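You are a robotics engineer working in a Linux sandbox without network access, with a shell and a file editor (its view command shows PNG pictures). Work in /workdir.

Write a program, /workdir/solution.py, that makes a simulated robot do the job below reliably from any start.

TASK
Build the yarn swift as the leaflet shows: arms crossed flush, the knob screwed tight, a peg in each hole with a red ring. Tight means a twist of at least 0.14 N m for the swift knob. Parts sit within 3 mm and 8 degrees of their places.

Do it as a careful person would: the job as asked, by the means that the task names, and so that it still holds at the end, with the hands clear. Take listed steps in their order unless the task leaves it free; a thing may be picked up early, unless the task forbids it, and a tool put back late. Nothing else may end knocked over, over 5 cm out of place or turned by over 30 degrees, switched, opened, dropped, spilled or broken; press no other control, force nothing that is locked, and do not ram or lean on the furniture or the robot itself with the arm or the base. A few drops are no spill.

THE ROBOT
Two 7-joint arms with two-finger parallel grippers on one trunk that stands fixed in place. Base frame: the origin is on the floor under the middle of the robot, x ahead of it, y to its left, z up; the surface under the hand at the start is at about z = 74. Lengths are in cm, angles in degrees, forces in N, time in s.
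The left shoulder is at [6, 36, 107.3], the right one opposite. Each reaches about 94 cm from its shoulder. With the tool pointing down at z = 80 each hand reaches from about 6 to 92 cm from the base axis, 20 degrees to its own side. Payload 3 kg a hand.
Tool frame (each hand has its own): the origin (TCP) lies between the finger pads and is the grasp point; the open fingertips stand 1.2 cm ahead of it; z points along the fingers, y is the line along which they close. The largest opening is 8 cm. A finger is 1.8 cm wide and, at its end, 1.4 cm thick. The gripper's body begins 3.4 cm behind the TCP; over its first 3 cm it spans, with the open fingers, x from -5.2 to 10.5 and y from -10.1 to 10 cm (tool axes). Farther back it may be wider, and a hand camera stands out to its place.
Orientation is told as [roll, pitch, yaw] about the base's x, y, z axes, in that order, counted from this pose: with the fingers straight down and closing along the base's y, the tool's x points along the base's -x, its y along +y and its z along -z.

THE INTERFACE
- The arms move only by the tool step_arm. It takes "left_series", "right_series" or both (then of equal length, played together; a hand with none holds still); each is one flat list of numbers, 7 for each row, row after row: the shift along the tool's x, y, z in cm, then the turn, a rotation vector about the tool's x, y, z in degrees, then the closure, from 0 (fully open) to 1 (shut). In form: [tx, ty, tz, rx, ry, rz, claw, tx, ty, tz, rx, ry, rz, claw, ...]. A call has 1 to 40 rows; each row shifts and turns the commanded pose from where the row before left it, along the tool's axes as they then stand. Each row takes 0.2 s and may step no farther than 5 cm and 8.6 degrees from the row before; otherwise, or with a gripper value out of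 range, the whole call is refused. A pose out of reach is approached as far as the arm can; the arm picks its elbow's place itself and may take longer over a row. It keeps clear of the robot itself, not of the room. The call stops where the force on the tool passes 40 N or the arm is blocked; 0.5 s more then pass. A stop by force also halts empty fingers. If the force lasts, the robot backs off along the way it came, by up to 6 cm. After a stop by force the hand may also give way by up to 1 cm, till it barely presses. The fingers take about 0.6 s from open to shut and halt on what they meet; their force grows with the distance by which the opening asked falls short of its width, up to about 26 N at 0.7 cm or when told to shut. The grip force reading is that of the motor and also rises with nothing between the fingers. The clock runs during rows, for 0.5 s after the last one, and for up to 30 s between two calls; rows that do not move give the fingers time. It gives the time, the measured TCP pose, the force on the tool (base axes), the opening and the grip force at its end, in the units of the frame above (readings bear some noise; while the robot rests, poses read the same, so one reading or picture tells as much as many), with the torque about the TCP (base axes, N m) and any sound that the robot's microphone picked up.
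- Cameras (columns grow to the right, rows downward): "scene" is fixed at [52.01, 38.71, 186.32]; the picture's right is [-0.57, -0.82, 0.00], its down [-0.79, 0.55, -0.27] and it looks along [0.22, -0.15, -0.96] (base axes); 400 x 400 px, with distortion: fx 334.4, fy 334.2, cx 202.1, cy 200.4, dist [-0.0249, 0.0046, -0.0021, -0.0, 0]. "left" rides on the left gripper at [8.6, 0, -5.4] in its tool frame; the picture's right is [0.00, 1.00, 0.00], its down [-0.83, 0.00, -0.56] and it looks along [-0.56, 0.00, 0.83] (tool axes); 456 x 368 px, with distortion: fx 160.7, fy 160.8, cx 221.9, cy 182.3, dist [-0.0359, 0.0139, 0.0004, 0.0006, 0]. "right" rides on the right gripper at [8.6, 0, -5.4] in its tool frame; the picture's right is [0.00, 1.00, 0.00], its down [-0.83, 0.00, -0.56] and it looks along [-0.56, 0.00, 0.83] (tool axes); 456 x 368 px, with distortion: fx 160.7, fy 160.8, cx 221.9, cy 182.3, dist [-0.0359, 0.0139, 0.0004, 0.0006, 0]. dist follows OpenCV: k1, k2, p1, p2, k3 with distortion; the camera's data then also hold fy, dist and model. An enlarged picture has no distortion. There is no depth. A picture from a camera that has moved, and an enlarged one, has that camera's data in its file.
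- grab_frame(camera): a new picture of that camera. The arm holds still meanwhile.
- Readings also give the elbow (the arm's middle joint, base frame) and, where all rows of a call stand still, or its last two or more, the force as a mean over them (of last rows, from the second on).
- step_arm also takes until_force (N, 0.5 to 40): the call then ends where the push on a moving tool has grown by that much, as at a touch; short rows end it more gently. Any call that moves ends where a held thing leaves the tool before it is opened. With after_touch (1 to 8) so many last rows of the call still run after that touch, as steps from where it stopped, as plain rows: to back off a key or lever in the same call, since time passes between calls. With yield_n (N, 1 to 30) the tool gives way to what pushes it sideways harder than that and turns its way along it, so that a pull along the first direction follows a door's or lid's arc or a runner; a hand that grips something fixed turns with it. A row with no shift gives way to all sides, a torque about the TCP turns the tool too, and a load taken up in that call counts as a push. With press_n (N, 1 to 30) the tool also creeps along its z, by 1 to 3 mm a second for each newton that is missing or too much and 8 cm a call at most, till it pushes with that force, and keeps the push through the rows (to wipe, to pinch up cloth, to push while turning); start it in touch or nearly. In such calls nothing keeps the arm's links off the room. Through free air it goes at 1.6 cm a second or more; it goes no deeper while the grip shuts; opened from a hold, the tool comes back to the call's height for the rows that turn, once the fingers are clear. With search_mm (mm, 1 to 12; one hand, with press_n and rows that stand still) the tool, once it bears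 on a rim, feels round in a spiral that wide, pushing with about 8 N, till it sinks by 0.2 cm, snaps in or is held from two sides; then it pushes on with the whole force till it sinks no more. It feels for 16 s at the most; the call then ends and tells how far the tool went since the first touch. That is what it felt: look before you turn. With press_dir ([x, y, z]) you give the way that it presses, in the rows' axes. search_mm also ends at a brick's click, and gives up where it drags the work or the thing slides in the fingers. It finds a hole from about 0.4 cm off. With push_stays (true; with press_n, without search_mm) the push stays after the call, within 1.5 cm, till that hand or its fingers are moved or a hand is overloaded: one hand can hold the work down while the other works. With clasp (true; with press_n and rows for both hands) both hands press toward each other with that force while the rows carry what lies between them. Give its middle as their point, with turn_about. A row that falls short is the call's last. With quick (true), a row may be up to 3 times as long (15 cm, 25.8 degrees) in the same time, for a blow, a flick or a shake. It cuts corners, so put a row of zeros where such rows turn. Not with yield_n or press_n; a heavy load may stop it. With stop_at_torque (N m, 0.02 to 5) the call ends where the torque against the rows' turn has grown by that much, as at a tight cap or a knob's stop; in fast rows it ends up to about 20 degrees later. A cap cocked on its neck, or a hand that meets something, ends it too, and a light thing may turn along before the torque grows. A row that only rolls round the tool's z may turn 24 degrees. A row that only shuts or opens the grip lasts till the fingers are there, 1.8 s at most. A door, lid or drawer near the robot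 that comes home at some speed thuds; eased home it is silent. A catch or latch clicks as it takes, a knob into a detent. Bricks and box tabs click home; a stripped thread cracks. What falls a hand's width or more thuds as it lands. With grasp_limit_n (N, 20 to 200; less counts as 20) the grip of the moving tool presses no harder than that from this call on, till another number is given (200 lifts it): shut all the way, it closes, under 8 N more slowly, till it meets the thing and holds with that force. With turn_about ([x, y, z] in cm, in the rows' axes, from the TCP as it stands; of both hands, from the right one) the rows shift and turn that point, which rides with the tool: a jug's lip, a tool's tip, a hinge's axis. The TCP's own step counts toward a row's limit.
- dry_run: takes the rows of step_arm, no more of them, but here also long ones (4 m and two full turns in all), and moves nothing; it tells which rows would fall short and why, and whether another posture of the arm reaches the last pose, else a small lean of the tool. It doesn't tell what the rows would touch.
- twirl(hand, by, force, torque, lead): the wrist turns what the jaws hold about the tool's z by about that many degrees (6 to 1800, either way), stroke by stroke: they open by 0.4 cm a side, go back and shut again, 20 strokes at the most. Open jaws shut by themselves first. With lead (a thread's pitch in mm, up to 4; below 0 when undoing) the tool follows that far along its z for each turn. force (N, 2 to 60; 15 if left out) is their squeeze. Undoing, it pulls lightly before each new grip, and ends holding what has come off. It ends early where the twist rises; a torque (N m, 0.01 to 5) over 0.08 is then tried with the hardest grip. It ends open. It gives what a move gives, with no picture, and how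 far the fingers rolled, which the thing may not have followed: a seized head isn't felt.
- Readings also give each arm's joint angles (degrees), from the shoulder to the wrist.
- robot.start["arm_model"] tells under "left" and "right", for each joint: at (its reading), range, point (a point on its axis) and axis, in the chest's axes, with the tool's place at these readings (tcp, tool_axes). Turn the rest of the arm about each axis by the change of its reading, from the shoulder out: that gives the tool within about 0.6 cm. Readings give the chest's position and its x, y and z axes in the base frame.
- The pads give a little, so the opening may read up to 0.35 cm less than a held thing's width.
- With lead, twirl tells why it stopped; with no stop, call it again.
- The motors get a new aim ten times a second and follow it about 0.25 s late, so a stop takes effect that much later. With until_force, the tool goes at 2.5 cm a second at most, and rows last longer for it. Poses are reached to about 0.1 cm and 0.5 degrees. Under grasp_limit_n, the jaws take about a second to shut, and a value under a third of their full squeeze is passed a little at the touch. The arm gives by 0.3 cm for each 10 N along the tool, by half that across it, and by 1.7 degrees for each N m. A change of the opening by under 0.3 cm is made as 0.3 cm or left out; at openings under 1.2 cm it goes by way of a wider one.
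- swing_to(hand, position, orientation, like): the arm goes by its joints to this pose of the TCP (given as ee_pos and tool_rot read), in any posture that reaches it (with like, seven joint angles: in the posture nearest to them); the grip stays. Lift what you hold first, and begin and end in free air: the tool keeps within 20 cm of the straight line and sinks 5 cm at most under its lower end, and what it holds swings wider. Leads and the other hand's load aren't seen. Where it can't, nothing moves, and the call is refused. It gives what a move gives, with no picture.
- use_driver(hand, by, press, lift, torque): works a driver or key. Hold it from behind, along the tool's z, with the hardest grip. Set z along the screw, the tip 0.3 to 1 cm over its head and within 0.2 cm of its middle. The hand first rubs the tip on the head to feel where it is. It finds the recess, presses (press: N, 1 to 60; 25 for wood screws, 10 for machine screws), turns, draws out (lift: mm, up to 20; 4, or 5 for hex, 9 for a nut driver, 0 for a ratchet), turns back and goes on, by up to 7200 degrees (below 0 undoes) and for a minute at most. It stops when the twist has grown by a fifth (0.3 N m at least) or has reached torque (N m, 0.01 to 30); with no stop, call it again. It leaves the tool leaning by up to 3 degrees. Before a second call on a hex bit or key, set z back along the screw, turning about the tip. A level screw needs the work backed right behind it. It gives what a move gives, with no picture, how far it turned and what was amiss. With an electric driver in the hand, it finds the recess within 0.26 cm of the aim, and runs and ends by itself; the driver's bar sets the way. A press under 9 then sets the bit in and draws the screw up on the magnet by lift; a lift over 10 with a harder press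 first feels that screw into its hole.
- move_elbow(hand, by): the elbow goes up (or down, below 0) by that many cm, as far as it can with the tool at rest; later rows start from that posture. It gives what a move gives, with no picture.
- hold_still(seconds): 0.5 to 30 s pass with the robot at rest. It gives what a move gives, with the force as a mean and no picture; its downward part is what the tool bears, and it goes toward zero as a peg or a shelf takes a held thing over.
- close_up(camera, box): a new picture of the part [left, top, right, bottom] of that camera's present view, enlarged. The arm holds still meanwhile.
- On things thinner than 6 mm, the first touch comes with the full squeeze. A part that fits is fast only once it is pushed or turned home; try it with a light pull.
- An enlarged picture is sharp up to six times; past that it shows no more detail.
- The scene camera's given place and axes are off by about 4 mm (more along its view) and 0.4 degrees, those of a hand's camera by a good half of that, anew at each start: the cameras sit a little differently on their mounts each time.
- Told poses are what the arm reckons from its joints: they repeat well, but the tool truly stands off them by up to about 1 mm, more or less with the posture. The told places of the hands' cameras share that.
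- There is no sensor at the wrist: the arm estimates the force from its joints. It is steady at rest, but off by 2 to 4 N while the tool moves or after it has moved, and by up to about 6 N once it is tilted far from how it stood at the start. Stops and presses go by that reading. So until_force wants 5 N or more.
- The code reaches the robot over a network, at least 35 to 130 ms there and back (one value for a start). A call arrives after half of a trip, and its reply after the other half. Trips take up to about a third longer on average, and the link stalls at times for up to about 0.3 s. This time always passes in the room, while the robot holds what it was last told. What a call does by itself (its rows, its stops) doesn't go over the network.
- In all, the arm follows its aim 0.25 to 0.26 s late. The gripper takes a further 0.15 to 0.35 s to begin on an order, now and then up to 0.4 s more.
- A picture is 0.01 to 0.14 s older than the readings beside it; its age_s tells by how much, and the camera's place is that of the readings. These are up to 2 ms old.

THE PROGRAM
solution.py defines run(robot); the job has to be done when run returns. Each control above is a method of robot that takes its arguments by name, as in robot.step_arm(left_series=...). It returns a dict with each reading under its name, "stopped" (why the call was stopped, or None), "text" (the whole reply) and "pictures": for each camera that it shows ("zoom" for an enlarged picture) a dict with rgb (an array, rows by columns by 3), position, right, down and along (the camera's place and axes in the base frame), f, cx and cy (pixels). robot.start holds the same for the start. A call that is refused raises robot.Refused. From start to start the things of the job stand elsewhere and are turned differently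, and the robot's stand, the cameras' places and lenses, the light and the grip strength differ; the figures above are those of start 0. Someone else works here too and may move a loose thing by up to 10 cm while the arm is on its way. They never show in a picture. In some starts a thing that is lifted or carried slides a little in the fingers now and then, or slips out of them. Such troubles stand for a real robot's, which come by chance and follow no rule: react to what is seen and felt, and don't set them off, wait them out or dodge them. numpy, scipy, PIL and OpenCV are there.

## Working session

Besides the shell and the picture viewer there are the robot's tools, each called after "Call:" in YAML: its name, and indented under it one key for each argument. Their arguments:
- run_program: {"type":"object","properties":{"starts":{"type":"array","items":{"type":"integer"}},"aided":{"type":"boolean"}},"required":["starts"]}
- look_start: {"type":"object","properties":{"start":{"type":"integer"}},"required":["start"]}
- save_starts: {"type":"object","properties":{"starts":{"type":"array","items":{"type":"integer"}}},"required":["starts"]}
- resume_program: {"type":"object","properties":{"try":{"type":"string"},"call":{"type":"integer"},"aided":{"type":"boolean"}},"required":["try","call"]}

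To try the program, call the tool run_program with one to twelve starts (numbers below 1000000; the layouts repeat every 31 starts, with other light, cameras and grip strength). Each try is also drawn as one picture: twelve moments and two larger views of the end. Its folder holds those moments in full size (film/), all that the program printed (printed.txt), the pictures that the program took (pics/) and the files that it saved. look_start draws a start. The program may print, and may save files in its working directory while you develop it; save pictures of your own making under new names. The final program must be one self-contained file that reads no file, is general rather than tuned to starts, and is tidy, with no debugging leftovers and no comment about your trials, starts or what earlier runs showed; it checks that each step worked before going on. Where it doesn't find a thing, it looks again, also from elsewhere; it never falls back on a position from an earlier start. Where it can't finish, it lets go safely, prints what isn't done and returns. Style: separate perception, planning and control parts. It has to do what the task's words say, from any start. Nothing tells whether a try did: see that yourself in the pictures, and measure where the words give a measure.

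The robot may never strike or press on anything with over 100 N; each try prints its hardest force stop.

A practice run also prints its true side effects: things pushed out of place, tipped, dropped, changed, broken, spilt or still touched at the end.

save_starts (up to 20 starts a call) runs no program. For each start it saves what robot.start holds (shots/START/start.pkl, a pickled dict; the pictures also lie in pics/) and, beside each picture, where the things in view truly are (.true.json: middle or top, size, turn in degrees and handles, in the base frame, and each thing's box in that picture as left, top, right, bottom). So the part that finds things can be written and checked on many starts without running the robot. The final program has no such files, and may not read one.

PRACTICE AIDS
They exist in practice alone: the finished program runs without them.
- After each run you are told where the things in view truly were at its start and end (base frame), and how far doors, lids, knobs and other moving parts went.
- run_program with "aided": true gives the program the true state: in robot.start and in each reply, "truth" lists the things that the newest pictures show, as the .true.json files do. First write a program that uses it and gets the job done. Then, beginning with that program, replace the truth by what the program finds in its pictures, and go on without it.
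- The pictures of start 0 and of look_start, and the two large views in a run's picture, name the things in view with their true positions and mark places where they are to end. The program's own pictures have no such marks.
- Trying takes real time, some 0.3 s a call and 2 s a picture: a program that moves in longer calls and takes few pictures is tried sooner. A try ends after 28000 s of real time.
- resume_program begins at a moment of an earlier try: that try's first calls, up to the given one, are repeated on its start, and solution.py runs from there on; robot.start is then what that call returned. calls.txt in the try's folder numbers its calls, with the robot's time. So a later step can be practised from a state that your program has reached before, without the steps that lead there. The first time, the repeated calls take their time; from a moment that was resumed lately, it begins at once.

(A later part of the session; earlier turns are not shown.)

```bash
cd /workdir && grep "ZZ\|SOUND\|STOP\|Error" runs/033_start4/log.txt | cut -c18-200 | head -60
```

```text
r0.06 t0.00 tw40 e0 0.11 0.00 e1 -0.01 -0.02 z0.62 depth 0.60 y130 t0 y-139 t0  > moved 0.03 -0.5  0 0 0 0
r0.06 t0.00 tw0 e0 0.08 0.02 e1 0.06 0.01 z0.56 depth 0.57 y130 t0 y-139 t0  > moved 0.02 -0.2  0 0 0 1
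r0.06 t0.00 tw40 e0 0.05 -0.00 e1 -0.01 -0.10 z0.59 depth 0.56 y129 t0 y-140 t0  > moved 0.01 -0.7  0 0 0 1
r0.06 t0.00 tw0 e0 0.06 0.02 e1 0.03 -0.02 z0.64 depth 0.65 y129 t0 y-140 t0  > moved 0.01 -0.5  0 0 0 0
r0.12 t0.00 tw40 e0 0.12 -0.03 e1 0.11 0.12 z0.55 depth 0.55 y129 t0 y-140 t0  > moved 0.12 0.0  0 0 0 0
SOUND heard: thud
SOUND heard: thud
r0.12 t0.00 tw0 e0 0.11 0.00 e1 0.22 -0.06 z0.56 depth 0.55 y127 t0 y-144 t2  > moved 0.26 -0.9  19 90 90 1
r0.12 t0.00 tw40 e0 0.11 -0.03 e1 0.15 0.04 z0.54 depth 0.08 y128 t2 y-142 t2  > moved 0.03 0.2  19 90 90 1
r0.12 t0.00 tw0 e0 0.12 0.00 e1 0.11 -0.01 z0.59 depth 0.11 y128 t3 y-142 t3  > moved 0.01 -0.0  19 90 90 1
r0.18 t0.00 tw40 e0 0.21 0.01 e1 0.08 -0.02 z0.58 depth 0.59 y127 t0 y-143 t0  > moved 0.05 -0.7  19 90 90 0
r0.18 t0.00 tw0 e0 0.14 -0.01 e1 0.21 0.00 z0.57 depth 0.12 y127 t2 y-143 t2  > moved 0.02 0.2  20 90 90 1
r0.18 t0.00 tw40 e0 0.18 -0.04 e1 0.08 -0.09 z0.63 depth 0.56 y127 t0 y-143 t0  > moved 0.02 -0.7  20 90 90 0
r0.18 t0.00 tw0 e0 0.21 -0.04 e1 0.15 0.09 z0.58 depth 0.21 y127 t2 y-143 t2  > moved 0.02 0.0  20 90 90 0
r0.24 t0.00 tw40 e0 0.25 0.00 e1 0.18 0.03 z0.61 depth 0.18 y126 t2 y-144 t2  > moved 0.03 -0.5  20 90 90 1
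r0.24 t0.00 tw0 e0 0.25 -0.01 e1 0.30 0.01 z0.61 depth 0.12 y126 t3 y-144 t3  > moved 0.05 0.0  20 90 90 1
r0.24 t0.00 tw40 e0 0.26 -0.02 e1 0.16 0.02 z0.62 depth 0.27 y126 t2 y-144 t2  > moved 0.03 -0.5  20 90 90 0
r0.24 t0.00 tw0 e0 0.27 -0.01 e1 0.12 0.02 z0.59 depth 0.25 y125 t2 y-145 t2  > moved 0.01 0.2  20 90 90 0
r0.06 t0.10 tw40 e0 0.09 0.05 e1 0.06 0.11 z0.55 depth 0.57 y126 t0 y-144 t0  > moved 0.02 0.1  20 90 90 0
r0.06 t0.10 tw0 e0 0.07 0.11 e1 0.02 0.15 z0.53 depth 0.55 y126 t0 y-144 t0  > moved 0.02 0.0  20 90 90 0
r0.06 t0.10 tw40 e0 0.07 0.06 e1 0.08 0.13 z0.56 depth 0.56 y126 t0 y-144 t0  > moved 0.02 0.1  20 90 90 0
r0.06 t0.10 tw0 e0 0.10 0.09 e1 0.04 0.12 z0.56 depth 0.54 y126 t0 y-144 t0  > moved 0.02 0.1  20 90 90 0
r0.06 t-0.10 tw40 e0 0.05 0.05 e1 0.00 -0.15 z0.59 depth 0.04 y126 t3 y-143 t3  > moved 0.07 0.3  20 90 90 0
r0.06 t-0.10 tw0 e0 0.05 -0.13 e1 -0.01 -0.09 z0.59 depth 0.59 y126 t0 y-144 t0  > moved 0.04 -0.6  20 90 90 1
r0.06 t-0.10 tw40 e0 -0.00 -0.09 e1 0.07 -0.10 z0.51 depth 0.06 y126 t2 y-144 t2  > moved 0.03 0.2  20 90 90 0
r0.06 t-0.10 tw0 e0 0.07 -0.07 e1 0.09 -0.16 z0.54 depth 0.08 y126 t3 y-144 t3  > moved 0.01 0.0  20 90 90 0
r0.06 t0.17 tw40 e0 0.04 0.19 e1 0.06 0.14 z0.59 depth 0.54 y127 t0 y-143 t0  > moved 0.01 0.3  20 90 90 1
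r0.06 t0.17 tw0 e0 0.04 0.10 e1 0.06 0.21 z0.54 depth 0.58 y127 t0 y-143 t0  > moved 0.03 0.4  20 90 90 1
r0.06 t0.17 tw40 e0 0.05 0.15 e1 0.07 0.12 z0.62 depth 0.60 y127 t0 y-143 t0  > moved 0.01 0.3  20 90 90 0
r0.06 t0.17 tw0 e0 0.09 0.19 e1 0.03 0.14 z0.55 depth 0.53 y127 t0 y-143 t0  > moved 0.02 0.2  20 90 90 0
r0.06 t-0.17 tw40 e0 0.03 -0.19 e1 0.03 -0.08 z0.52 depth 0.08 y128 t2 y-142 t2  > moved 0.02 0.3  20 90 90 0
r0.06 t-0.17 tw0 e0 0.07 -0.20 e1 0.04 -0.09 z0.57 depth 0.06 y128 t3 y-142 t3  > moved 0.02 0.1  20 90 90 0
r0.06 t-0.17 tw40 e0 0.04 -0.18 e1 0.03 -0.13 z0.52 depth 0.02 y128 t2 y-142 t2  > moved 0.04 0.2  20 90 90 0
r0.06 t-0.17 tw0 e0 0.07 -0.15 e1 0.06 -0.18 z0.57 depth 0.07 y128 t3 y-142 t3  > moved 0.02 0.0  20 90 90 1
r0.00 t0.00 tw40 e0 0.02 0.04 e1 -0.01 -0.11 z0.67 depth 0.62 y127 t0 y-143 t0  > moved 0.03 -0.7  20 90 90 0
r0.00 t0.00 tw0 e0 -0.02 -0.01 e1 -0.01 0.00 z0.49 depth 0.50 y127 t0 y-143 t0  > moved 0.02 -0.4  20 90 90 1
r0.00 t0.00 tw40 e0 0.02 -0.00 e1 0.05 -0.01 z0.58 depth 0.61 y127 t0 y-143 t0  > moved 0.02 -0.4  21 90 90 1
r0.00 t0.00 tw0 e0 0.00 -0.02 e1 0.02 0.07 z0.52 depth 0.53 y127 t0 y-143 t0  > moved 0.01 -0.0  21 90 90 0
r-0.06 t0.00 tw40 e0 -0.06 -0.04 e1 0.00 0.06 z0.57 depth 0.58 y126 t0 y-144 t0  > moved 0.04 -0.3  21 90 90 1
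r-0.06 t0.00 tw0 e0 -0.03 0.03 e1 0.00 -0.03 z0.55 depth 0.51 y126 t0 y-144 t0  > moved 0.02 -0.2  21 90 90 0
r-0.06 t0.00 tw40 e0 -0.03 0.02 e1 -0.01 -0.04 z0.51 depth 0.56 y126 t0 y-144 t0  > moved 0.02 -0.2  21 90 90 1
r-0.06 t0.00 tw0 e0 0.01 0.00 e1 0.02 -0.04 z0.52 depth 0.23 y126 t2 y-144 t2  > moved 0.01 -0.5  21 90 90 1
r-0.12 t0.00 tw40 e0 -0.12 -0.00 e1 -0.08 0.01 z0.41 depth 0.08 y126 t2 y-144 t2  > moved 0.01 0.3  21 90 90 0
r-0.12 t0.00 tw0 e0 -0.12 -0.02 e1 -0.13 0.03 z0.56 depth 0.07 y126 t3 y-144 t3  > moved 0.02 0.0  21 90 90 0
r-0.12 t0.00 tw40 e0 -0.16 -0.05 e1 -0.03 0.11 z0.49 depth 0.47 y126 t0 y-144 t0  > moved 0.02 -0.1  21 90 90 1
r-0.12 t0.00 tw0 e0 -0.10 0.01 e1 -0.07 0.05 z0.56 depth 0.14 y125 t2 y-144 t2  > moved 0.02 -0.0  21 90 90 1
r-0.18 t0.00 tw40 e0 -0.19 -0.00 e1 -0.10 -0.01 z0.52 depth 0.06 y126 t2 y-144 t2  > moved 0.02 0.2  21 90 90 1
r-0.18 t0.00 tw0 e0 -0.18 0.01 e1 -0.18 -0.02 z0.60 depth 0.06 y126 t3 y-144 t3  > moved 0.01 -0.1  21 90 90 1
r-0.18 t0.00 tw40 e0 -0.20 0.01 e1 -0.09 -0.04 z0.50 depth 0.07 y126 t2 y-144 t2  > moved 0.02 0.1  21 90 90 1
```

```bash
cd /workdir && ls && wc -l src/* && cat build.sh && cat src/00_base.py
```

```text
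__pycache__
build.sh
bundle.py
cal3.pkl
debug.py
dev.py
e1.py
e10.py
e11.py
e12.py
e2.py
e3.py
e4.py
e5.py
e6.py
e7.py
e8.py
e9.py
good_v1.py
h1.py
h2.py
jt.py
m.py
mont.py
pics
runs
shots
solution.py
src
src_v1
start0
stats.py
t1.py
t10.py
t11.py
t12.py
t2.py
t3.py
t4.py
t5.py
t6.py
t7.py
t8.py
t9.py
t_dump.py
t_edge.py
t_mont.py
t_mount.py
t_reach.py
worlds.pkl
xlib.py
   117 src/00_base.py
   258 src/11_fit.py
   124 src/12_parts.py
   220 src/13_survey.py
   237 src/14_observer.py
   684 src/20_plan.py
   144 src/30_control.py
   572 src/40_job.py
  2356 total
#!/bin/bash
# usage: build.sh [final] | build.sh [STATEFILE|-] [HOOKFILE]
cd /workdir; cat src/[0-9]*.py > solution.py
if [ "$1" != final ]; then
  cat debug.py >> solution.py
  [ -f "$1" ] && echo "_STATE = \"$(base64 -w0 $1)\"" >> solution.py
  [ -f "$2" ] && cat $2 >> solution.py
fi
python3 -m py_compile solution.py && wc -l solution.py
"""Builds the yarn swift: ring, lower arm, upper arm, knob, then four pegs.

The file has four parts: geometry, perception, planning and control, with the
job itself at the end.  Lengths are in cm, angles in degrees, forces in N.
"""
import copy
import functools
import itertools
from collections import namedtuple

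import cv2
import numpy as np
from scipy.optimize import least_squares
from scipy.spatial.transform import Rotation


class Setback(Exception):
    """Something didn't go as planned; the job looks again and goes on from there."""


class Slip(Setback):
    """A part has left the fingers."""

    def __init__(self, name, pose):
        super().__init__(f"the {name} slipped out of the fingers")
        self.name, self.pose = name, pose


# =============================================================================
# Geometry
# =============================================================================

HANDS = ("left", "right")
TOOL_DOWN = np.diag([-1.0, 1.0, -1.0])
UP = np.array([0.0, 0.0, 1.0])


def frame(position=(0, 0, 0), rotation=np.eye(3)):
    """A rigid placement as a 4 x 4 matrix."""
    result = np.eye(4)
    result[:3, :3] = rotation
    result[:3, 3] = position
    return result


def turn(x=0.0, y=0.0, z=0.0):
    """The rotation by these angles about the x, then the y, then the z axis."""
    return Rotation.from_euler("xyz", [x, y, z], degrees=True).as_matrix()


def nudge(change):
    """The placement for a shift and a rotation vector, six numbers in all."""
    return frame(change[:3], Rotation.from_rotvec(np.radians(change[3:])).as_matrix())


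def rigid(pose):
    """The pose, rid of the rounding errors that would make it stretch or shear."""
    return frame(pose[:3, 3], Rotation.from_matrix(pose[:3, :3]).as_matrix())


def inverse(pose):
    return frame(-pose[:3, :3].T @ pose[:3, 3], pose[:3, :3].T)


def carry(pose, points):
    """Points given in the frame of `pose`, in the frame that holds `pose`."""
    return np.asarray(points, float) @ pose[:3, :3].T + pose[:3, 3]


def shifted(pose, shift):
    return frame(pose[:3, 3] + shift, pose[:3, :3])


def level(position=(0, 0, 0), yaw=0.0):
    return frame(position, turn(z=yaw))


def orbit(centre, angle):
    """The motion that turns things about the vertical through `centre`."""
    return level(centre, angle) @ frame(-np.asarray(centre))


def tool_pose(position, yaw, tilt=0.0):
    """A hand that points down; with a tilt above 0 its fingers lean along the yaw."""
    return frame(position, turn(0.0, -tilt, yaw) @ TOOL_DOWN)


def heading(yaw):
    return np.array([np.cos(np.radians(yaw)), np.sin(np.radians(yaw)), 0.0])


def azimuth(vector):
    return np.degrees(np.arctan2(vector[1], vector[0]))


def yaw_of(pose):
    """The turn about the vertical, for parts and for hands that point down."""
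    return azimuth(pose[:3, 1]) - 90.0


def lean_of(pose):
    """The angle between a part's z axis and the vertical."""
    return np.degrees(np.arccos(np.clip(pose[2, 2], -1.0, 1.0)))


def flattened(pose):
    """The pose without its height and its lean."""
    return level((*pose[:2, 3], 0.0), yaw_of(pose))


def wrapped(angle, period=360.0):
    return (angle + period / 2) % period - period / 2


def gap(a, b):
    """The level distance between two points."""
    return float(np.hypot(a[0] - b[0], a[1] - b[1]))
```

```bash
cd /workdir && cat src/20_plan.py
```

```text
# =============================================================================
# Planning: the hands' shape and reach, and the ways to hold each part
# =============================================================================

SHOULDERS = {"left": np.array([6.0, 36.0, 107.3]), "right": np.array([6.0, -36.0, 107.3])}
WRIST_MIDDLE = {"left": -45.0, "right": 45.0}
WRIST_SPAN = 148.0
SWEEP = float(np.hypot(ARM_LENGTH / 2, ARM_WIDTH / 2))
LOOK_HEIGHT = 6.0
TIPPED = 30.0

# width: across the part where it is held; tips: height of the fingertips over its underside.
Hold = namedtuple("Hold", "width openings tips tilts offsets")
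HOLDS = {
    "foot": Hold(0.8, (3.5,), 4.9, range(-30, 31, 5), (0,)),
    "ring": Hold(3.0, (5.0, 4.0), 0.18, range(-32, 33, 4), (0,)),
    "lower arm": Hold(3.4, (5.6, 4.4), 0.22, range(-28, 17, 4), (0, -2, 2)),
    "upper arm": Hold(3.4, (5.6, 4.4), 0.22, range(-28, 17, 4), (-3.2, 3.2, -3.8, 3.8)),
    "knob": Hold(3.4, (5.4, 4.4), 0.75, range(-32, 33, 4), (0,)),
    "peg": Hold(1.3, (3.4, 2.6), 7.0, range(-20, 21, 4), (0,)),
}
# For a round part that has tipped over: the places along its axis where it may be held,
# and how far the fingertips reach under that axis.
TIPPED_HOLDS = {"ring": ((0.5,), 0.6), "knob": ((1.6,), 0.75), "peg": ((8.0, 6.0, 4.2), 0.6)}

Grasp = namedtuple("Grasp", "hand pose grip opening cost")


def hold_of(name):
    return HOLDS[kind_of(name)]


def tip_depth(tilt):
    """How far the lowest corner of the fingertips is under the TCP."""
    return 1.2 * np.cos(np.radians(tilt)) + 0.7 * np.sin(np.radians(abs(tilt)))


def grip_on(name, tilt=0.0, offset=0.0):
    """Where the tool stands in the frame of an upright part that it holds."""
    return tool_pose((offset, 0, hold_of(name).tips + tip_depth(tilt)), 0, tilt)


def is_tipped(name, pose):
    return name not in ARMS and lean_of(pose) > TIPPED


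@functools.lru_cache(maxsize=None)
def hand_boxes(opening):
    """The hand as boxes in its own frame: seven for body, fittings, camera and wrist, then the fingers."""
    half = opening / 2
    boxes = [box(2.2, 10.2, -10.5, -3.5), box(3.2, 3.2, -11.0, -8.0), [(-5.3, -1.6, -8.3), (-2.2, 1.6, -4.0)],
             [(7.7, -1.4, -8.2), (10.6, 1.4, -4.7)], [(2.2, -0.7, -10.0), (8.0, 0.7, -6.5)],
             box(4.6, 10.0, -16.0, -10.5), box(5.5, 5.5, -26.0, -16.0)]
    for near, far, wide, back, front in ((0.0, 1.45, 0.85, -0.9, 1.2), (0.6, 2.0, 1.05, -2.0, -0.9),
                                         (0.7, 2.7, 1.1, -3.5, -2.0)):
        boxes.append([(-wide, half + near, back), (wide, half + far, front)])
        boxes.append([(-wide, -half - far, back), (wide, -half - near, front)])
    return np.array(boxes)


HAND_BODY = hand_boxes(0)[:7]


def clearance(poses, boxes, spheres):
    """The least distance between the boxes, at any of the poses, and the spheres."""
    least = 10.0
    low, high = boxes[:, 0].min(0), boxes[:, 1].max(0)
    for pose in poses:
        local = (spheres[:, :3] - pose[:3, 3]) @ pose[:3, :3]
        near = ((local > low - 5) & (local < high + 5)).all(-1)
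        if near.any():
            outside = np.maximum(np.maximum(boxes[:, 0] - local[near, None], local[near, None] - boxes[:, 1]), 0)
            least = min(least, (np.linalg.norm(outside, axis=-1).min(-1) - spheres[near, 3]).min())
    return least


def spacing(these, those):
    """The least level distance between two sets of spheres."""
    distances = np.linalg.norm(these[:, None, :2] - those[:, :2], axis=-1) - these[:, None, 3] - those[:, 3]
    return distances.min(initial=50.0)


def lowest(pose, boxes):
    """The height over the table of the lowest corner of the boxes."""
    return pose[2, 3] + (boxes * pose[2, :3]).min(1).sum(-1).min() - TABLE


def spare_reach(hand, tool):
    """How much farther the arm could stretch when the tool stands at this pose."""
    offset, axis = tool[:3, 3] - SHOULDERS[hand], tool[:3, 2]
    outward = offset - (offset @ axis) * axis
    return 71.9 - np.linalg.norm(offset - 20.7 * axis - 8.8 * outward / np.linalg.norm(outward))


def bearing(hand, position):
    return azimuth(np.asarray(position)[:2] - SHOULDERS[hand][:2])


def wrist_turn(hand, tool):
    """The tool's yaw, counted from the middle of what the wrist allows there."""
    return wrapped(yaw_of(tool) - bearing(hand, tool[:3, 3]) - WRIST_MIDDLE[hand])


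def wrist_yaw(hand, position, turned):
    return bearing(hand, position) + WRIST_MIDDLE[hand] + turned


def nearest_hand(position):
    return min(HANDS, key=lambda hand: gap(position, SHOULDERS[hand]))


def within_reach(hand, position, limit):
    """The position, drawn toward the shoulder till it is no farther away than the limit."""
    excess = max(gap(position, SHOULDERS[hand]) - limit, 0.0)
    return np.asarray(position, float) - excess * heading(bearing(hand, position))


def eased(steps):
    """The shares of a way after each of about this many steps, with shorter ones at both ends."""
    count = int(np.ceil(steps + 2)) if steps > 0.5 else 1
    speeds = np.minimum(np.minimum(np.arange(1, count + 1), np.arange(count, 0, -1)), 3)
    return np.cumsum(speeds) / speeds.sum()


def glide_path(hand, start, goal, step, swing):
    """Poses along a straight line, turning the way that the wrist allows."""
    yaws = [wrist_yaw(hand, p[:3, 3], wrist_turn(hand, p)) for p in (start, goal)]
    leans = [turn(z=-yaw) @ p[:3, :3] for yaw, p in zip(yaws, (start, goal))]
    bend = Rotation.from_matrix(leans[0].T @ leans[1]).as_rotvec()
    shift = goal[:3, 3] - start[:3, 3]
    steps = max(np.linalg.norm(shift) / step, (abs(yaws[1] - yaws[0]) + np.degrees(np.linalg.norm(bend))) / swing)
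    return [frame(start[:3, 3] + share * shift,
                  turn(z=yaws[0] + share * (yaws[1] - yaws[0])) @ leans[0]
                  @ Rotation.from_rotvec(share * bend).as_matrix())
            for share in eased(steps)]


def slide_path(pose, shift, angle, step):
    """The motions by which an arm is shifted and turned about its middle, `step` cm apart at its ends."""
    steps = (np.linalg.norm(shift) + np.radians(abs(angle)) * SWEEP) / step
    return [shifted(orbit(pose[:3, 3], share * angle), share * shift) for share in eased(steps)]


def upright_grips(name, pose, toward, tilts):
    """Ways to grip an upright part, as (cost, the part turned to suit the hand, grip)."""
    hold = hold_of(name)
    spins = (0, 180) if name in ARMS else toward - yaw_of(pose) + np.arange(-180, 180, 7.5)
    grips = [(abs(tilt) / 8 + abs(offset) - min(np.abs(hold.offsets)), grip_on(name, tilt, offset))
             for tilt in tilts or hold.tilts for offset in hold.offsets]
    for turned in (pose @ level(yaw=spin) for spin in spins):
        awkward = abs(wrapped(yaw_of(turned) - toward)) / 90
        yield from ((cost + awkward, turned, grip) for cost, grip in grips)


def tipped_grips(name, pose, toward):
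    """Ways to grip a round part that has tipped over, across its axis."""
    (stations, dip), axis = TIPPED_HOLDS[kind_of(name)], pose[:3, 2]
    for yaw in azimuth(axis) + np.arange(0, 360, 180 if lean_of(pose) < 155 else 30):
        along = np.cross(heading(yaw + 90), axis)
        along /= np.linalg.norm(along)
        turned = frame(pose[:3, 3], np.c_[along, np.cross(axis, along), axis])
        for tilt, station in itertools.product(range(-48, 29, 4), stations):
            grip = inverse(turned) @ tool_pose(carry(pose, station * UP) + (tip_depth(tilt) - dip) * UP, yaw, tilt)
            if clearance([grip], HAND_BODY, part_of(name).balls) > 0.2:
                yield abs(tilt) / 24 + abs(wrapped(yaw - toward)) / 180, turned, grip


def least_lean(name, grip):
    """The smallest lean at which the hand can bring a held part down on the table; None if there is none."""
    for lean in (-90, 90) if name in PEGS else (0,) if name in ARMS else sorted(range(-104, 105, 4), key=abs):
        tool = resting(name, TABLE * UP, 0, lean) @ grip
        if lowest(tool, HAND_BODY) > 0.7 and tool[2, 2] < -0.5:
            return lean
    return None


# =============================================================================
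# Planning: what is where
# =============================================================================

Hole = namedtuple("Hole", "arm offset position")


class World:
    """Where the things are, which of them are on the swift, and where lost ones were last seen."""

    def __init__(self):
        self.poses, self.mounted, self.lost = {}, [], {}
        self.redness = {name: np.zeros(len(HOLE_RADII)) for name in ARMS}
        self.axis = np.zeros(3)
        self.backdrop = np.zeros((0, 4))
        self.inset = np.zeros(GRID.shape[:2])

    def move(self, name, pose):
        """Notes a new pose; the swift goes along with its foot, and the cross with its arms."""
        change = np.eye(4)
        if name == "foot":
            change, self.axis = frame(pose[:3, 3] - self.axis), pose[:3, 3]
        elif name in ARMS and name in self.mounted:
            change = orbit(self.axis, yaw_of(pose) - yaw_of(self.poses[name]))
        for other in self.mounted:
            self.poses[other] = change @ self.poses[other]
        self.poses[name] = pose
        self.lost.pop(name, None)

    def slide(self, name, motion):
        """Notes that an arm was slid; one on the spindle takes the swift along."""
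        goal = motion @ self.poses[name]
        if name in self.mounted:
            self.move("foot", shifted(self.poses["foot"], goal[:3, 3] - self.poses[name][:3, 3]))
        self.move(name, goal)

    def mount(self, name, pose):
        self.move(name, pose)
        self.mounted.append(name)

    def take(self, name):
        """Notes that a part has left its place, and returns that."""
        self.mounted = [other for other in self.mounted if other != name]
        return self.poses.pop(name)

    def forget(self, name):
        """Notes that a thing has to be searched for; the rack is fixed, and so is what the spindle runs through."""
        fixed = name == "rack" or name in self.mounted and name in ("ring", *ARMS)
        if name in self.poses and not fixed:
            self.lost[name] = self.take(name)

    def supposing(self, change):
        """A copy of the world, after `change` has been made to it."""
        world = copy.copy(self)
        world.poses, world.lost = dict(self.poses), dict(self.lost)
        change(world)
        return world

    def missing(self):
        return [name for name in ("foot", *ARMS, "rack", *PEGS, "ring", "knob") if name not in self.poses]

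    def loose(self, names):
        return [name for name in names if name in self.poses and name not in self.mounted]

    def riding(self, name):
        """The things that move when this one is slid."""
        return self.mounted + ["foot"] if name in self.mounted else [name]

    def seated(self, name):
        """Whether a part is down on the spindle; the knob only has to be on its thread."""
        position = self.poses[name][:3, 3]
        excess = position[2] - TABLE - SEAT[name]
        return gap(position, self.axis) < 0.5 and -0.5 < excess < (1.4 if name == "knob" else 0.5)

    def on_base(self, name):
        middle = middle_of(name, self.poses[name])
        return gap(middle, self.axis) < BASE_RADIUS and middle[2] > TABLE + BASE_TOP

    def spindle_hints(self, name):
        """The place on the spindle of a part that was lost right over it."""
        if name in SEAT and name in self.lost and gap(self.lost[name][:3, 3], self.axis) < 1.5:
            return [level(self.axis + (SEAT[name] + 0.5) * UP, yaw_of(self.lost[name]))]
        return []

    def spheres(self, without=()):
        return np.vstack([self.backdrop] + [placed_balls(name, pose) for name, pose in self.poses.items()
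                                            if name not in without])

    def screens(self, without=()):
        return [(pose, part_of(name).boxes) for name, pose in self.poses.items() if name not in without]

    def edge_distance(self, position):
        """How far inside the table's edge a position lies."""
        cell = np.round((np.asarray(position)[:2] - GRID[0, 0]) / CELL).astype(int)
        return self.inset[tuple(np.clip(cell, 0, np.array(self.inset.shape) - 1))]

    def peg_at(self, position):
        return any(np.linalg.norm(pose[:3, 3] - position) < 2 and not is_tipped(name, pose)
                   for name, pose in self.poses.items() if name in PEGS)

    def hole(self, arm, offset):
        """A hole of an arm, with the position of a peg that is seated in it."""
        return Hole(arm, offset, carry(self.poses[arm], (offset, 0, ARM_HEIGHT - TENON)))

    def empty_holes(self):
        """The holes with red rings that have no peg yet."""
        holes = [self.hole(arm, way * HOLE_RADII[self.redness[arm].argmax()]) for arm in ARMS for way in (-1, 1)]
        return [hole for hole in holes if not self.peg_at(hole.position)]

    def rack_holes(self):
        """The positions in the rack where a further peg could stand."""
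        positions = carry(self.poses["rack"], [(x, 0, RACK_HEIGHT - TENON) for x in RACK_HOLES])
        return [position for position in positions if not self.peg_at(position)]


# =============================================================================
# Planning: grasps, places and routes
# =============================================================================

Slide = namedtuple("Slide", "arm shift angle")
Push = namedtuple("Push", "cost start shift")
SPOTS = [np.array([x, y, TABLE]) for x in np.arange(56, 84, 2.5) for y in np.arange(-45, 70, 2.5)]


def cost_of(grasp):
    return grasp.cost if grasp else np.inf


class Planner:
    """Chooses sites, grasps and routes that keep clear of everything in the world.

    The methods named pick_... plan a grasp for one purpose; they return None where there is none.
    """

    def __init__(self, world):
        self.world = world

    def supposing(self, name, pose):
        return Planner(self.world.supposing(lambda world: world.move(name, pose)))

    # ---- single poses ----

    def obstacles(self, name, position):
        """What the hand has to clear when it works on a part at this position."""
        if position[2] < TABLE + HUB_TOP - 0.5:
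            return self.world.spheres([name])
        under = ["foot", "ring"] + list(ARMS) * (name not in ARMS)
        return self.world.spheres([name] + [other for other in under if other in self.world.mounted + ["foot"]])

    @staticmethod
    def strain(hand, tool, opening, spheres):
        """What it costs to go straight down to this pose; infinite if it can't be done."""
        spare = min(spare_reach(hand, tool), spare_reach(hand, shifted(tool, LOOK_HEIGHT * UP)))
        if spare < 0.5 or abs(wrist_turn(hand, tool)) > WRIST_SPAN or lowest(tool, HAND_BODY) < 0.7:
            return np.inf
        room = clearance([shifted(tool, rise * UP) for rise in (0, 1.5, 3, LOOK_HEIGHT)], hand_boxes(opening), spheres)
        return np.inf if room < 0.25 else 3 * max(1.2 - room, 0) + 1.5 * max(2.0 - spare, 0)
< truncated lines 336-435 >
            return None
        return self.pick(name, hands, lambda hand, grip: self.rack_place(name, hand, grip)[0])

    # ---- the building site ----

    def sweep_room(self, position):
        """How far the cross stays from tall things when it turns about this position."""
        spheres = self.world.spheres(self.world.mounted + ["foot"])
        tall = (spheres[:, 2] + spheres[:, 3] > TABLE + 4) & (spheres[:, 2] - spheres[:, 3] < TABLE + 8)
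        return spacing(np.r_[position, SWEEP][None], spheres[tall])

    def site_cost(self, position):
        """How well a position suits the foot; infinite where the swift can't be built."""
        world, room = self.world, self.sweep_room(position)
        if room < 0.7 or world.edge_distance(position) < 7.5:
            return np.inf
        cost = 0.6 * max(3 - room, 0) + 0.5 * max(9.5 - world.edge_distance(position), 0)
        for name in world.loose(("rack", *SEAT)):
            spot = world.poses[name][:3, 3]
            reach = gap(position, SHOULDERS[nearest_hand(spot)])
            beside = spacing(np.r_[position, BASE_RADIUS][None], placed_balls(name, world.poses[name]))
            if name in ARMS:
                if reach > 77.5 or beside < 0.7 or gap(spot, position) < 12.5:
                    return np.inf
                cost += 0.15 * max(reach - 72, 0) + 0.3 * max(2.5 - beside, 0)
            elif name == "rack":
                if reach > 86 or beside < 1:
                    return np.inf
                cost += 0.15 * max(reach - 69, 0)
            else:
                cost += 3.0 * (beside < 2) + 1.5 * (reach > 77.5 or name == "knob" and gap(spot, position) < 23)
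        return cost

    def site(self):
        """The best position for the foot; it stays where it is if that is nearly as good."""
        here = self.world.axis
        options = [(self.site_cost(here) - 2.5, here)]
        for x, y in itertools.product(np.arange(56, 86, 1.0), np.arange(-16, 44, 1.0)):
            position = np.array([x, y, TABLE])
            options.append((self.site_cost(position) + 0.02 * gap(position, here), position))
        cost, position = min(options, key=lambda option: option[0])
        return position if cost < np.inf else None

    def pick_for_site(self, name, hands=HANDS):
        site = self.site()
        return self.pick(name, hands, lambda hand, grip: self.place(name, hand, grip, site)[0])

    def mountable(self, name):
        """Whether a small part can be taken from where it lies to the spindle when its turn comes."""
        axis = self.world.axis
        yaw = azimuth(self.world.poses[name][:3, 3] - axis)
        cross = [placed_balls(arm, level(axis + SEAT[arm] * UP, yaw + way)) for arm, way in zip(ARMS, (-45, 45))]
        return self.pick_for_seat(name, extra=cross * (name == "knob")) is not None

    # ---- spots to set things aside ----

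    def spots(self, name, near, tipped):
        """Free poses on the table from which a part is easy to take on, the nearest first."""
        world = self.world
        site = world.axis if world.mounted or "foot" not in world.poses else self.site()
        site = world.axis if site is None else site
        spheres = np.vstack([world.spheres([name]), np.r_[site, BASE_RADIUS if name in ARMS else SWEEP - 3]])
        for position in sorted(SPOTS, key=lambda position: gap(position, near)):
            hands = [hand for hand in HANDS if gap(position, SHOULDERS[hand]) < (72 if tipped else 76)
                     and (tipped or gap(site, SHOULDERS[hand]) < 78)]
            if hands and world.edge_distance(position) > (8 if tipped else 5):
                toward = bearing(hands[0], position)
                for yaw in toward + np.array((180, 135, 225) if tipped else (0, -30, 30) if name in ARMS else (0,)):
                    pose = resting(name, position, yaw, 90 * tipped)
                    if spacing(placed_balls(name, pose), spheres) > (2.5 if name in ARMS else 5):
                        planner = self.supposing(name, pose)
                        if planner.pick_for_rack(name, hands) if name in PEGS else planner.pick(name, hands, limit=4.5):
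                            yield pose

    def spot_finder(self, name, near):
        """A function that tells, for a hand and its grip, where to set a part aside, as (cost, pose)."""
        @functools.lru_cache(maxsize=None)
        def spots(tipped):
            return list(itertools.islice(self.spots(name, near, tipped), 12))

        def find(hand, grip):
            lean = least_lean(name, grip)
            tipped = lean is not None and abs(lean) > TIPPED - 6
            for spot in () if lean is None else spots(tipped):
                yaws = yaw_of(spot) + np.array([180 * (lean < 0)] if tipped else [0, 180])
                position = np.r_[middle_of(name, spot)[:2], TABLE]
                cost, pose = self.place(name, hand, grip, position, yaws if tipped or name in ARMS else None, lean=lean)
                if pose is not None:
                    return cost + 6 * tipped + abs(lean) / 20, pose
            return np.inf, None
        return find

    def pick_for_spot(self, name, hands=HANDS):
        find = self.spot_finder(name, self.world.poses[name][:3, 3])
        return self.pick(name, hands, lambda hand, grip: find(hand, grip)[0]) if self.can_lift(name) else None

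    def pick_plainly(self, name, hands=HANDS):
        return self.pick(name, hands, limit=6.0) if self.can_lift(name) else None

    # ---- making way: sliding an arm, which on the spindle turns the cross or hauls the swift ----

    def pick_for_slide(self, name, hands, slide):
        world, pose, opening = self.world, self.world.poses[name], hold_of(name).openings[-1]
        motions = slide_path(pose, slide.shift, slide.angle, 5.0)
        near, still = self.obstacles(name, pose[:3, 3]), world.spheres(world.riding(name))
        grasps = []
        for hand, spin, offset in itertools.product(hands, (0, 180), np.r_[-15.5:-4:2.7, 4.7:16:2.7]):
            turned, grip = pose @ level(yaw=spin), grip_on(name, 0, offset)
            cost = self.strain(hand, turned @ grip, opening, near) + abs(abs(offset) - 10) / 10
            for motion in motions if cost < np.inf else ():
                cost += self.strain(hand, motion @ turned @ grip, opening, still) / len(motions)
            if cost < np.inf:
                grasps.append(Grasp(hand, turned, grip, opening, cost + gap(pose[:3, 3], SHOULDERS[hand]) / 40))
        return min(grasps, key=cost_of, default=None)

    def after(self, slide):
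        motion = slide_path(self.world.poses[slide.arm], slide.shift, slide.angle, 50.0)[-1]
        return Planner(self.world.supposing(lambda world: world.slide(slide.arm, motion)))

    def slides_freely(self, slide):
        """Whether what is slid stays on the table and comes no closer to anything that it is next to."""
        world, pose = self.world, self.world.poses[slide.arm]
        on_spindle, others = slide.arm in world.mounted, world.spheres(world.riding(slide.arm))
        name = "foot" if on_spindle else slide.arm
        others = others[others[:, 2] - others[:, 3] < TABLE + 3]
        least = min(spacing(placed_balls(name, world.poses[name]), others) - 0.1, 0.8)
        for motion in slide_path(pose, slide.shift, slide.angle, 3.0):
            moved = motion @ world.poses[name]
            if (spacing(placed_balls(name, moved), others) < least
                    or world.edge_distance(moved[:3, 3]) < min(7.5, world.edge_distance(pose[:3, 3]))
                    or on_spindle and self.sweep_room(moved[:3, 3]) < 0.7):
                return False
        return True

    def spin_for(self, name, purpose):
        """A turn of the cross that makes a grasp possible or much better; None if there is none."""
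        arms = [arm for arm in ARMS if arm in self.world.mounted]
        best, limit = None, cost_of(purpose(self, name)) - 2.0
        for angle in sorted(range(-165, 181, 15), key=abs)[1:] if arms and limit > 3 else ():
            cost = cost_of(purpose(self.after(Slide(arms[0], 0 * UP, angle)), name)) + abs(angle) / 120
            if cost < limit:
                slides = (Slide(arm, 0 * UP, np.clip(angle, -most, most)) for most in (180, 90, 45) for arm in arms)
                slide = next((slide for slide in slides if self.pick_for_slide(slide.arm, HANDS, slide)), None)
                if slide:
                    best, limit = slide, cost
        return best

    def slide_for(self, name, purpose):
        """The shortest slide, of the part if it is an arm and else of the swift, that makes a grasp possible."""
        arms = [name] if name in ARMS else [arm for arm in ARMS if arm in self.world.mounted and not self.world.on_base(name)]
        for length in (5, 9, 13, 17, 21):
            options = []
            for arm, yaw, angle in itertools.product(arms, range(0, 360, 30), (0, -30, 30)):
                slide = Slide(arm, length * heading(yaw), angle)
                if self.slides_freely(slide):
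                    cost = cost_of(purpose(self.after(slide), name)) + abs(angle) / 60
                    if cost < np.inf:
                        options.append((cost + cost_of(self.pick_for_slide(arm, HANDS, slide)), slide))
            cost, slide = min(options, key=lambda option: option[0], default=(np.inf, None))
            if cost < np.inf:
                return slide
        return None

    # ---- making way: raking a small part with a peg ----

    def exits(self, name):
        """Straight ways, as (length, yaw), along which a part can be pushed to where a hand can take it."""
        pose, spheres = self.world.poses[name], self.world.spheres([name])
        own, height = placed_balls(name, pose), middle_of(name, pose)[2]
        spheres = spheres[np.abs(spheres[:, 2] - height) < 1.6]
        least, ways, found = min(spacing(own, spheres) - 0.1, 0.5), list(range(0, 360, 15)), []
        for length in np.arange(2.0, 25.0, 2.0):
            for yaw in list(ways) if len(found) < 8 else ():
                moved = shifted(pose, length * heading(yaw))
                if spacing(placed_balls(name, moved), spheres) < least or self.world.edge_distance(moved[:3, 3]) < 5:
                    ways.remove(yaw)
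                elif self.supposing(name, moved).pick_plainly(name):
                    ways.remove(yaw)
                    found.append((length, yaw))
        return found

    def push(self, name, exits, peg, hand, grip):
        """The best next push on a part with a held peg, which may lean to reach farther."""
        pose, boxes, best = self.world.poses[name], part_of(peg).boxes, Push(np.inf, None, None)
        middle, own = middle_of(name, pose), placed_balls(name, pose)
        floor = TABLE + BASE_TOP * self.world.on_base(name)
        spheres, others = self.world.spheres([peg]), self.world.spheres([peg, name])
        for (length, way), lean, turned in itertools.product(exits, (0, -15, 15, -30, 30, -42), range(-180, 180, 30)):
            cost = length / 3 + abs(lean) / 15 + abs(turned) / 120
            if cost >= best.cost:
                continue
            start = resting(peg, (floor + 0.3) * UP, bearing(hand, middle) + turned, lean)
            start = shifted(start, middle - carry(start, (middle[2] - start[2, 3]) / start[2, 2] * UP))
            while clearance([start], boxes, own) < 0.4:
                start = shifted(start, -0.2 * heading(way))
            shift = min(length + 2.0, 5.0) * heading(way)
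            stages = [shifted(start, change) for change in (6 * UP, 3 * UP, 0 * UP, shift / 2, shift)]
            cost += max(self.strain(hand, stage @ grip, hold_of(peg).width, spheres) for stage in stages[2::2])
            if cost < best.cost and clearance(stages, boxes, others) > 0.2:
                best = Push(cost, start, shift)
        return best

    def pick_for_rake(self, peg, hands, name, exits):
        return self.pick(peg, hands, lambda hand, grip: self.push(name, exits, peg, hand, grip).cost)

    # ---- looking, and getting about ----

    def viewpoints(self, hand, mount, position, height, count):
        """Poses of the tool from which its camera has a free view of a position, from different sides."""
        spheres, options, chosen = self.world.spheres(), [], []
        probes = np.vstack([position + 0.5 * UP, circle(1.5, position + 0.5 * UP, 1.0)[0]])
        screens = self.world.screens([name for name, pose in self.world.poses.items()
                                      if np.linalg.norm(pose[:3, 3] - position) < 2 or name == "foot"])
        for turned, rise in itertools.product(range(-135, 136, 15), (0, 4, 8, 12)):
            yaw = wrist_yaw(hand, position, turned)
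            tool = tool_pose(within_reach(hand, position - 2 * heading(yaw) + (height + rise) * UP, 73), yaw)
            camera = tool @ mount
            x, y, z = carry(inverse(camera), position)
            if max(abs(x), abs(y)) < 0.7 * z and clearance([tool], hand_boxes(8), spheres) > 2:
                hidden = sum(pierced(carry(inverse(pose), camera[:3, 3]), carry(inverse(pose), probes), boxes).mean()
                             for pose, boxes in screens)
                options.append((4 * hidden + z / 8, yaw, tool))
        while options and len(chosen) < count:
            chosen.append(min(options, key=lambda option: option[0] + sum(
                3 * max(1 - abs(wrapped(option[1] - other[1])) / 90, 0) for other in chosen)))
        return [tool for _, _, tool in sorted(chosen, key=lambda option: option[1])]

    def route(self, hand, start, goal, opening, load=None):
        """Poses to glide through: straight up, across as low as is clear, and straight down."""
        name, held = load or (None, None)
        spheres, boxes = self.world.spheres([name]), hand_boxes(opening)
        headroom = 18.0 if "foot" in self.world.lost else 6.0 if self.world.lost else 0.8

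        def clear(a, b, margin):
            path = [a] + glide_path(hand, a, b, 2.0, 6.0)
            bodies = [(path, boxes)] + ([([p @ held for p in path], part_of(name).boxes)] if name else [])
            return min(spare_reach(hand, p) for p in path) > 0.2 and all(
                min(lowest(p, shape) for p in poses) > headroom and clearance(poses, shape, spheres) > margin
                for poses, shape in bodies)

        floor = min(start[2, 3], goal[2, 3])
        for margin, height in itertools.product((1.3, 0.5), np.arange(floor, max(floor + 1, TABLE + 36), 2.0)):
            a, b = (shifted(p, max(height - p[2, 3], 0) * UP) for p in (start, goal))
            inner = [frame(within_reach(hand, p[:3, 3], 62), p[:3, :3]) for p in (a, b)]
            for via in ([], inner[:1], inner[1:], inner):
                poses = [a] + via + [b]
                if all(clear(p, q, margin) for p, q in zip(poses, poses[1:])):
                    return poses + [goal]
        return None
```

```bash
cd /workdir && cat src/30_control.py
```

```text
# =============================================================================
# Control: one hand with its arm and its camera
# =============================================================================

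def camera_pose(picture):
    axes = np.stack([picture["right"], picture["down"], picture["along"]], -1)
    return rigid(frame(picture["position"], axes))


class Hand:
    """Moves one arm, works its fingers and takes pictures with its camera."""

    def __init__(self, robot, name):
        self.robot, self.name = robot, name
        self.reading = robot.start
        self.closure = 0.0
        self.load, self.held, self.origin = None, None, None
        self.told_mount = inverse(self.pose) @ camera_pose(robot.start["pictures"][name])
        self.mount = self.told_mount
        self.calibrated = False

    def read(self, key):
        return self.reading[f"{self.name}_{key}"]

    @property
    def pose(self):
        return frame(self.read("ee_pos"), turn(*self.read("tool_rot")) @ TOOL_DOWN)

    @property
    def width(self):
        return self.read("width")

    @property
    def twist(self):
        return self.read("wrist_torque")[2]

    @property
    def load_pose(self):
        return self.pose @ self.held

    @property
    def grip(self):
        """Where the tool stands in the frame of its load."""
        return inverse(self.held)

    # ---- moving ----

    def send(self, steps, **options):
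        """Plays rows of six numbers with the present closure, and tells why they stopped."""
        series = [float(value) for step in steps for value in (*step, self.closure)]
        self.reading = self.robot.step_arm(**{f"{self.name}_series": series}, **options)
        stopped = self.reading["stopped"]
        if self.load and (self.width < hold_of(self.load).width - 0.6 or "left the tool" in (stopped or "")):
            slip, self.load = Slip(self.load, self.load_pose), None
            raise slip
        return stopped

    def follow(self, poses, **options):
        steps = []
        for before, after in zip([self.pose] + poses, poses):
            change = inverse(before) @ after
            steps.append(np.r_[change[:3, 3], Rotation.from_matrix(change[:3, :3]).as_rotvec(degrees=True)])
        for first in range(0, len(steps), 40):
            stopped = self.send(steps[first:first + 40], **options)
            if stopped:
                return stopped
        return None

    def glide(self, goal):
        """Goes straight to a pose through free air."""
        step, swing = (3.0, 6.5) if self.load else (4.6, 8.2)
        stopped = self.follow(glide_path(self.name, self.pose, goal, step, swing))
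        if stopped or not self.is_at(goal, 1.5, 6):
            raise Setback(f"the {self.name} hand didn't get to its place ({stopped})")

    def is_at(self, goal, distance, angle):
        error = inverse(self.pose) @ goal
        return (np.linalg.norm(error[:3, 3]) < distance
                and np.degrees(Rotation.from_matrix(error[:3, :3]).magnitude()) < angle)

    def settle(self, goal, tip=(0, 0, 0)):
        """Goes to a pose and takes out what error is left, judged at the point `tip` of the tool."""
        self.glide(goal)
        for _ in range(4):
            if np.linalg.norm(carry(self.pose, tip) - carry(goal, tip)) < 0.04 and self.is_at(goal, 0.2, 0.5):
                break
            self.glide(goal)

    def probe(self, goal, force=7.0, step=0.4):
        """Goes slowly toward a pose; True if it met something on the way."""
        return bool(self.follow(glide_path(self.name, self.pose, goal, step, 3.0), until_force=force))

    def roll(self, angle, advance=0.0, rate=20, **options):
        """Turns the tool about its own axis, clockwise as seen from above, by `rate` degrees a row."""
        count = int(np.ceil(abs(angle) / rate)) or 1
        if self.send([np.array([0, 0, advance, 0, 0, angle]) / count] * count, **options):
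            raise Setback(f"the {self.name} hand was stopped while it turned")

    def wiggle(self, radius):
        """Goes once round a small level circle under a light push down."""
        start = self.pose
        self.follow([shifted(start, radius * heading(angle)) for angle in range(0, 391, 30)] + [start],
                    press_n=3, press_dir=[float(value) for value in -start[2, :3]])

    def weave(self, drop, sway, swings):
        """Sinks by `drop` cm while it swings to and fro by the vector `sway`; True if it met something."""
        start, shares = self.pose, np.arange(1, 8 * swings + 1) / (8 * swings)
        return bool(self.follow([shifted(start, np.sin(2 * np.pi * swings * share) * sway - share * drop * UP)
                                 for share in shares], until_force=7))

    def rise(self, height):
        self.glide(shifted(self.pose, height * UP))

    def rest(self):
        self.reading = self.robot.hold_still(seconds=0.5)

    def open(self, opening):
        self.load, self.closure = None, 1 - opening / 8
        self.send([np.zeros(6)])

    def close(self):
        self.closure = 1.0
        self.send([np.zeros(6)])

    # ---- looking ----

    def view(self, picture):
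        tool = camera_pose(picture) @ inverse(self.told_mount)
        return View(picture, tool @ self.mount, tool, [(tool, hand_screens(self.width))])

    def look(self):
        self.rest()
        return self.view(self.robot.grab_frame(camera=self.name)["pictures"][self.name])

    def look_closer(self, wide, points):
        """An enlarged picture of the part of the wide view that holds these points."""
        pixels = np.clip(wide.project(points), 0, wide.size)
        low, high = pixels.min(0), pixels.max(0)
        half = wide.size * np.clip(((high - low + 10) / wide.size).max(), 1 / 6, 1) / 2
        middle = np.clip((low + high) / 2, half, wide.size - half)
        reply = self.robot.close_up(camera=self.name, box=[float(v) for v in (*(middle - half), *(middle + half))])
        return self.view(reply["pictures"]["zoom"])
```

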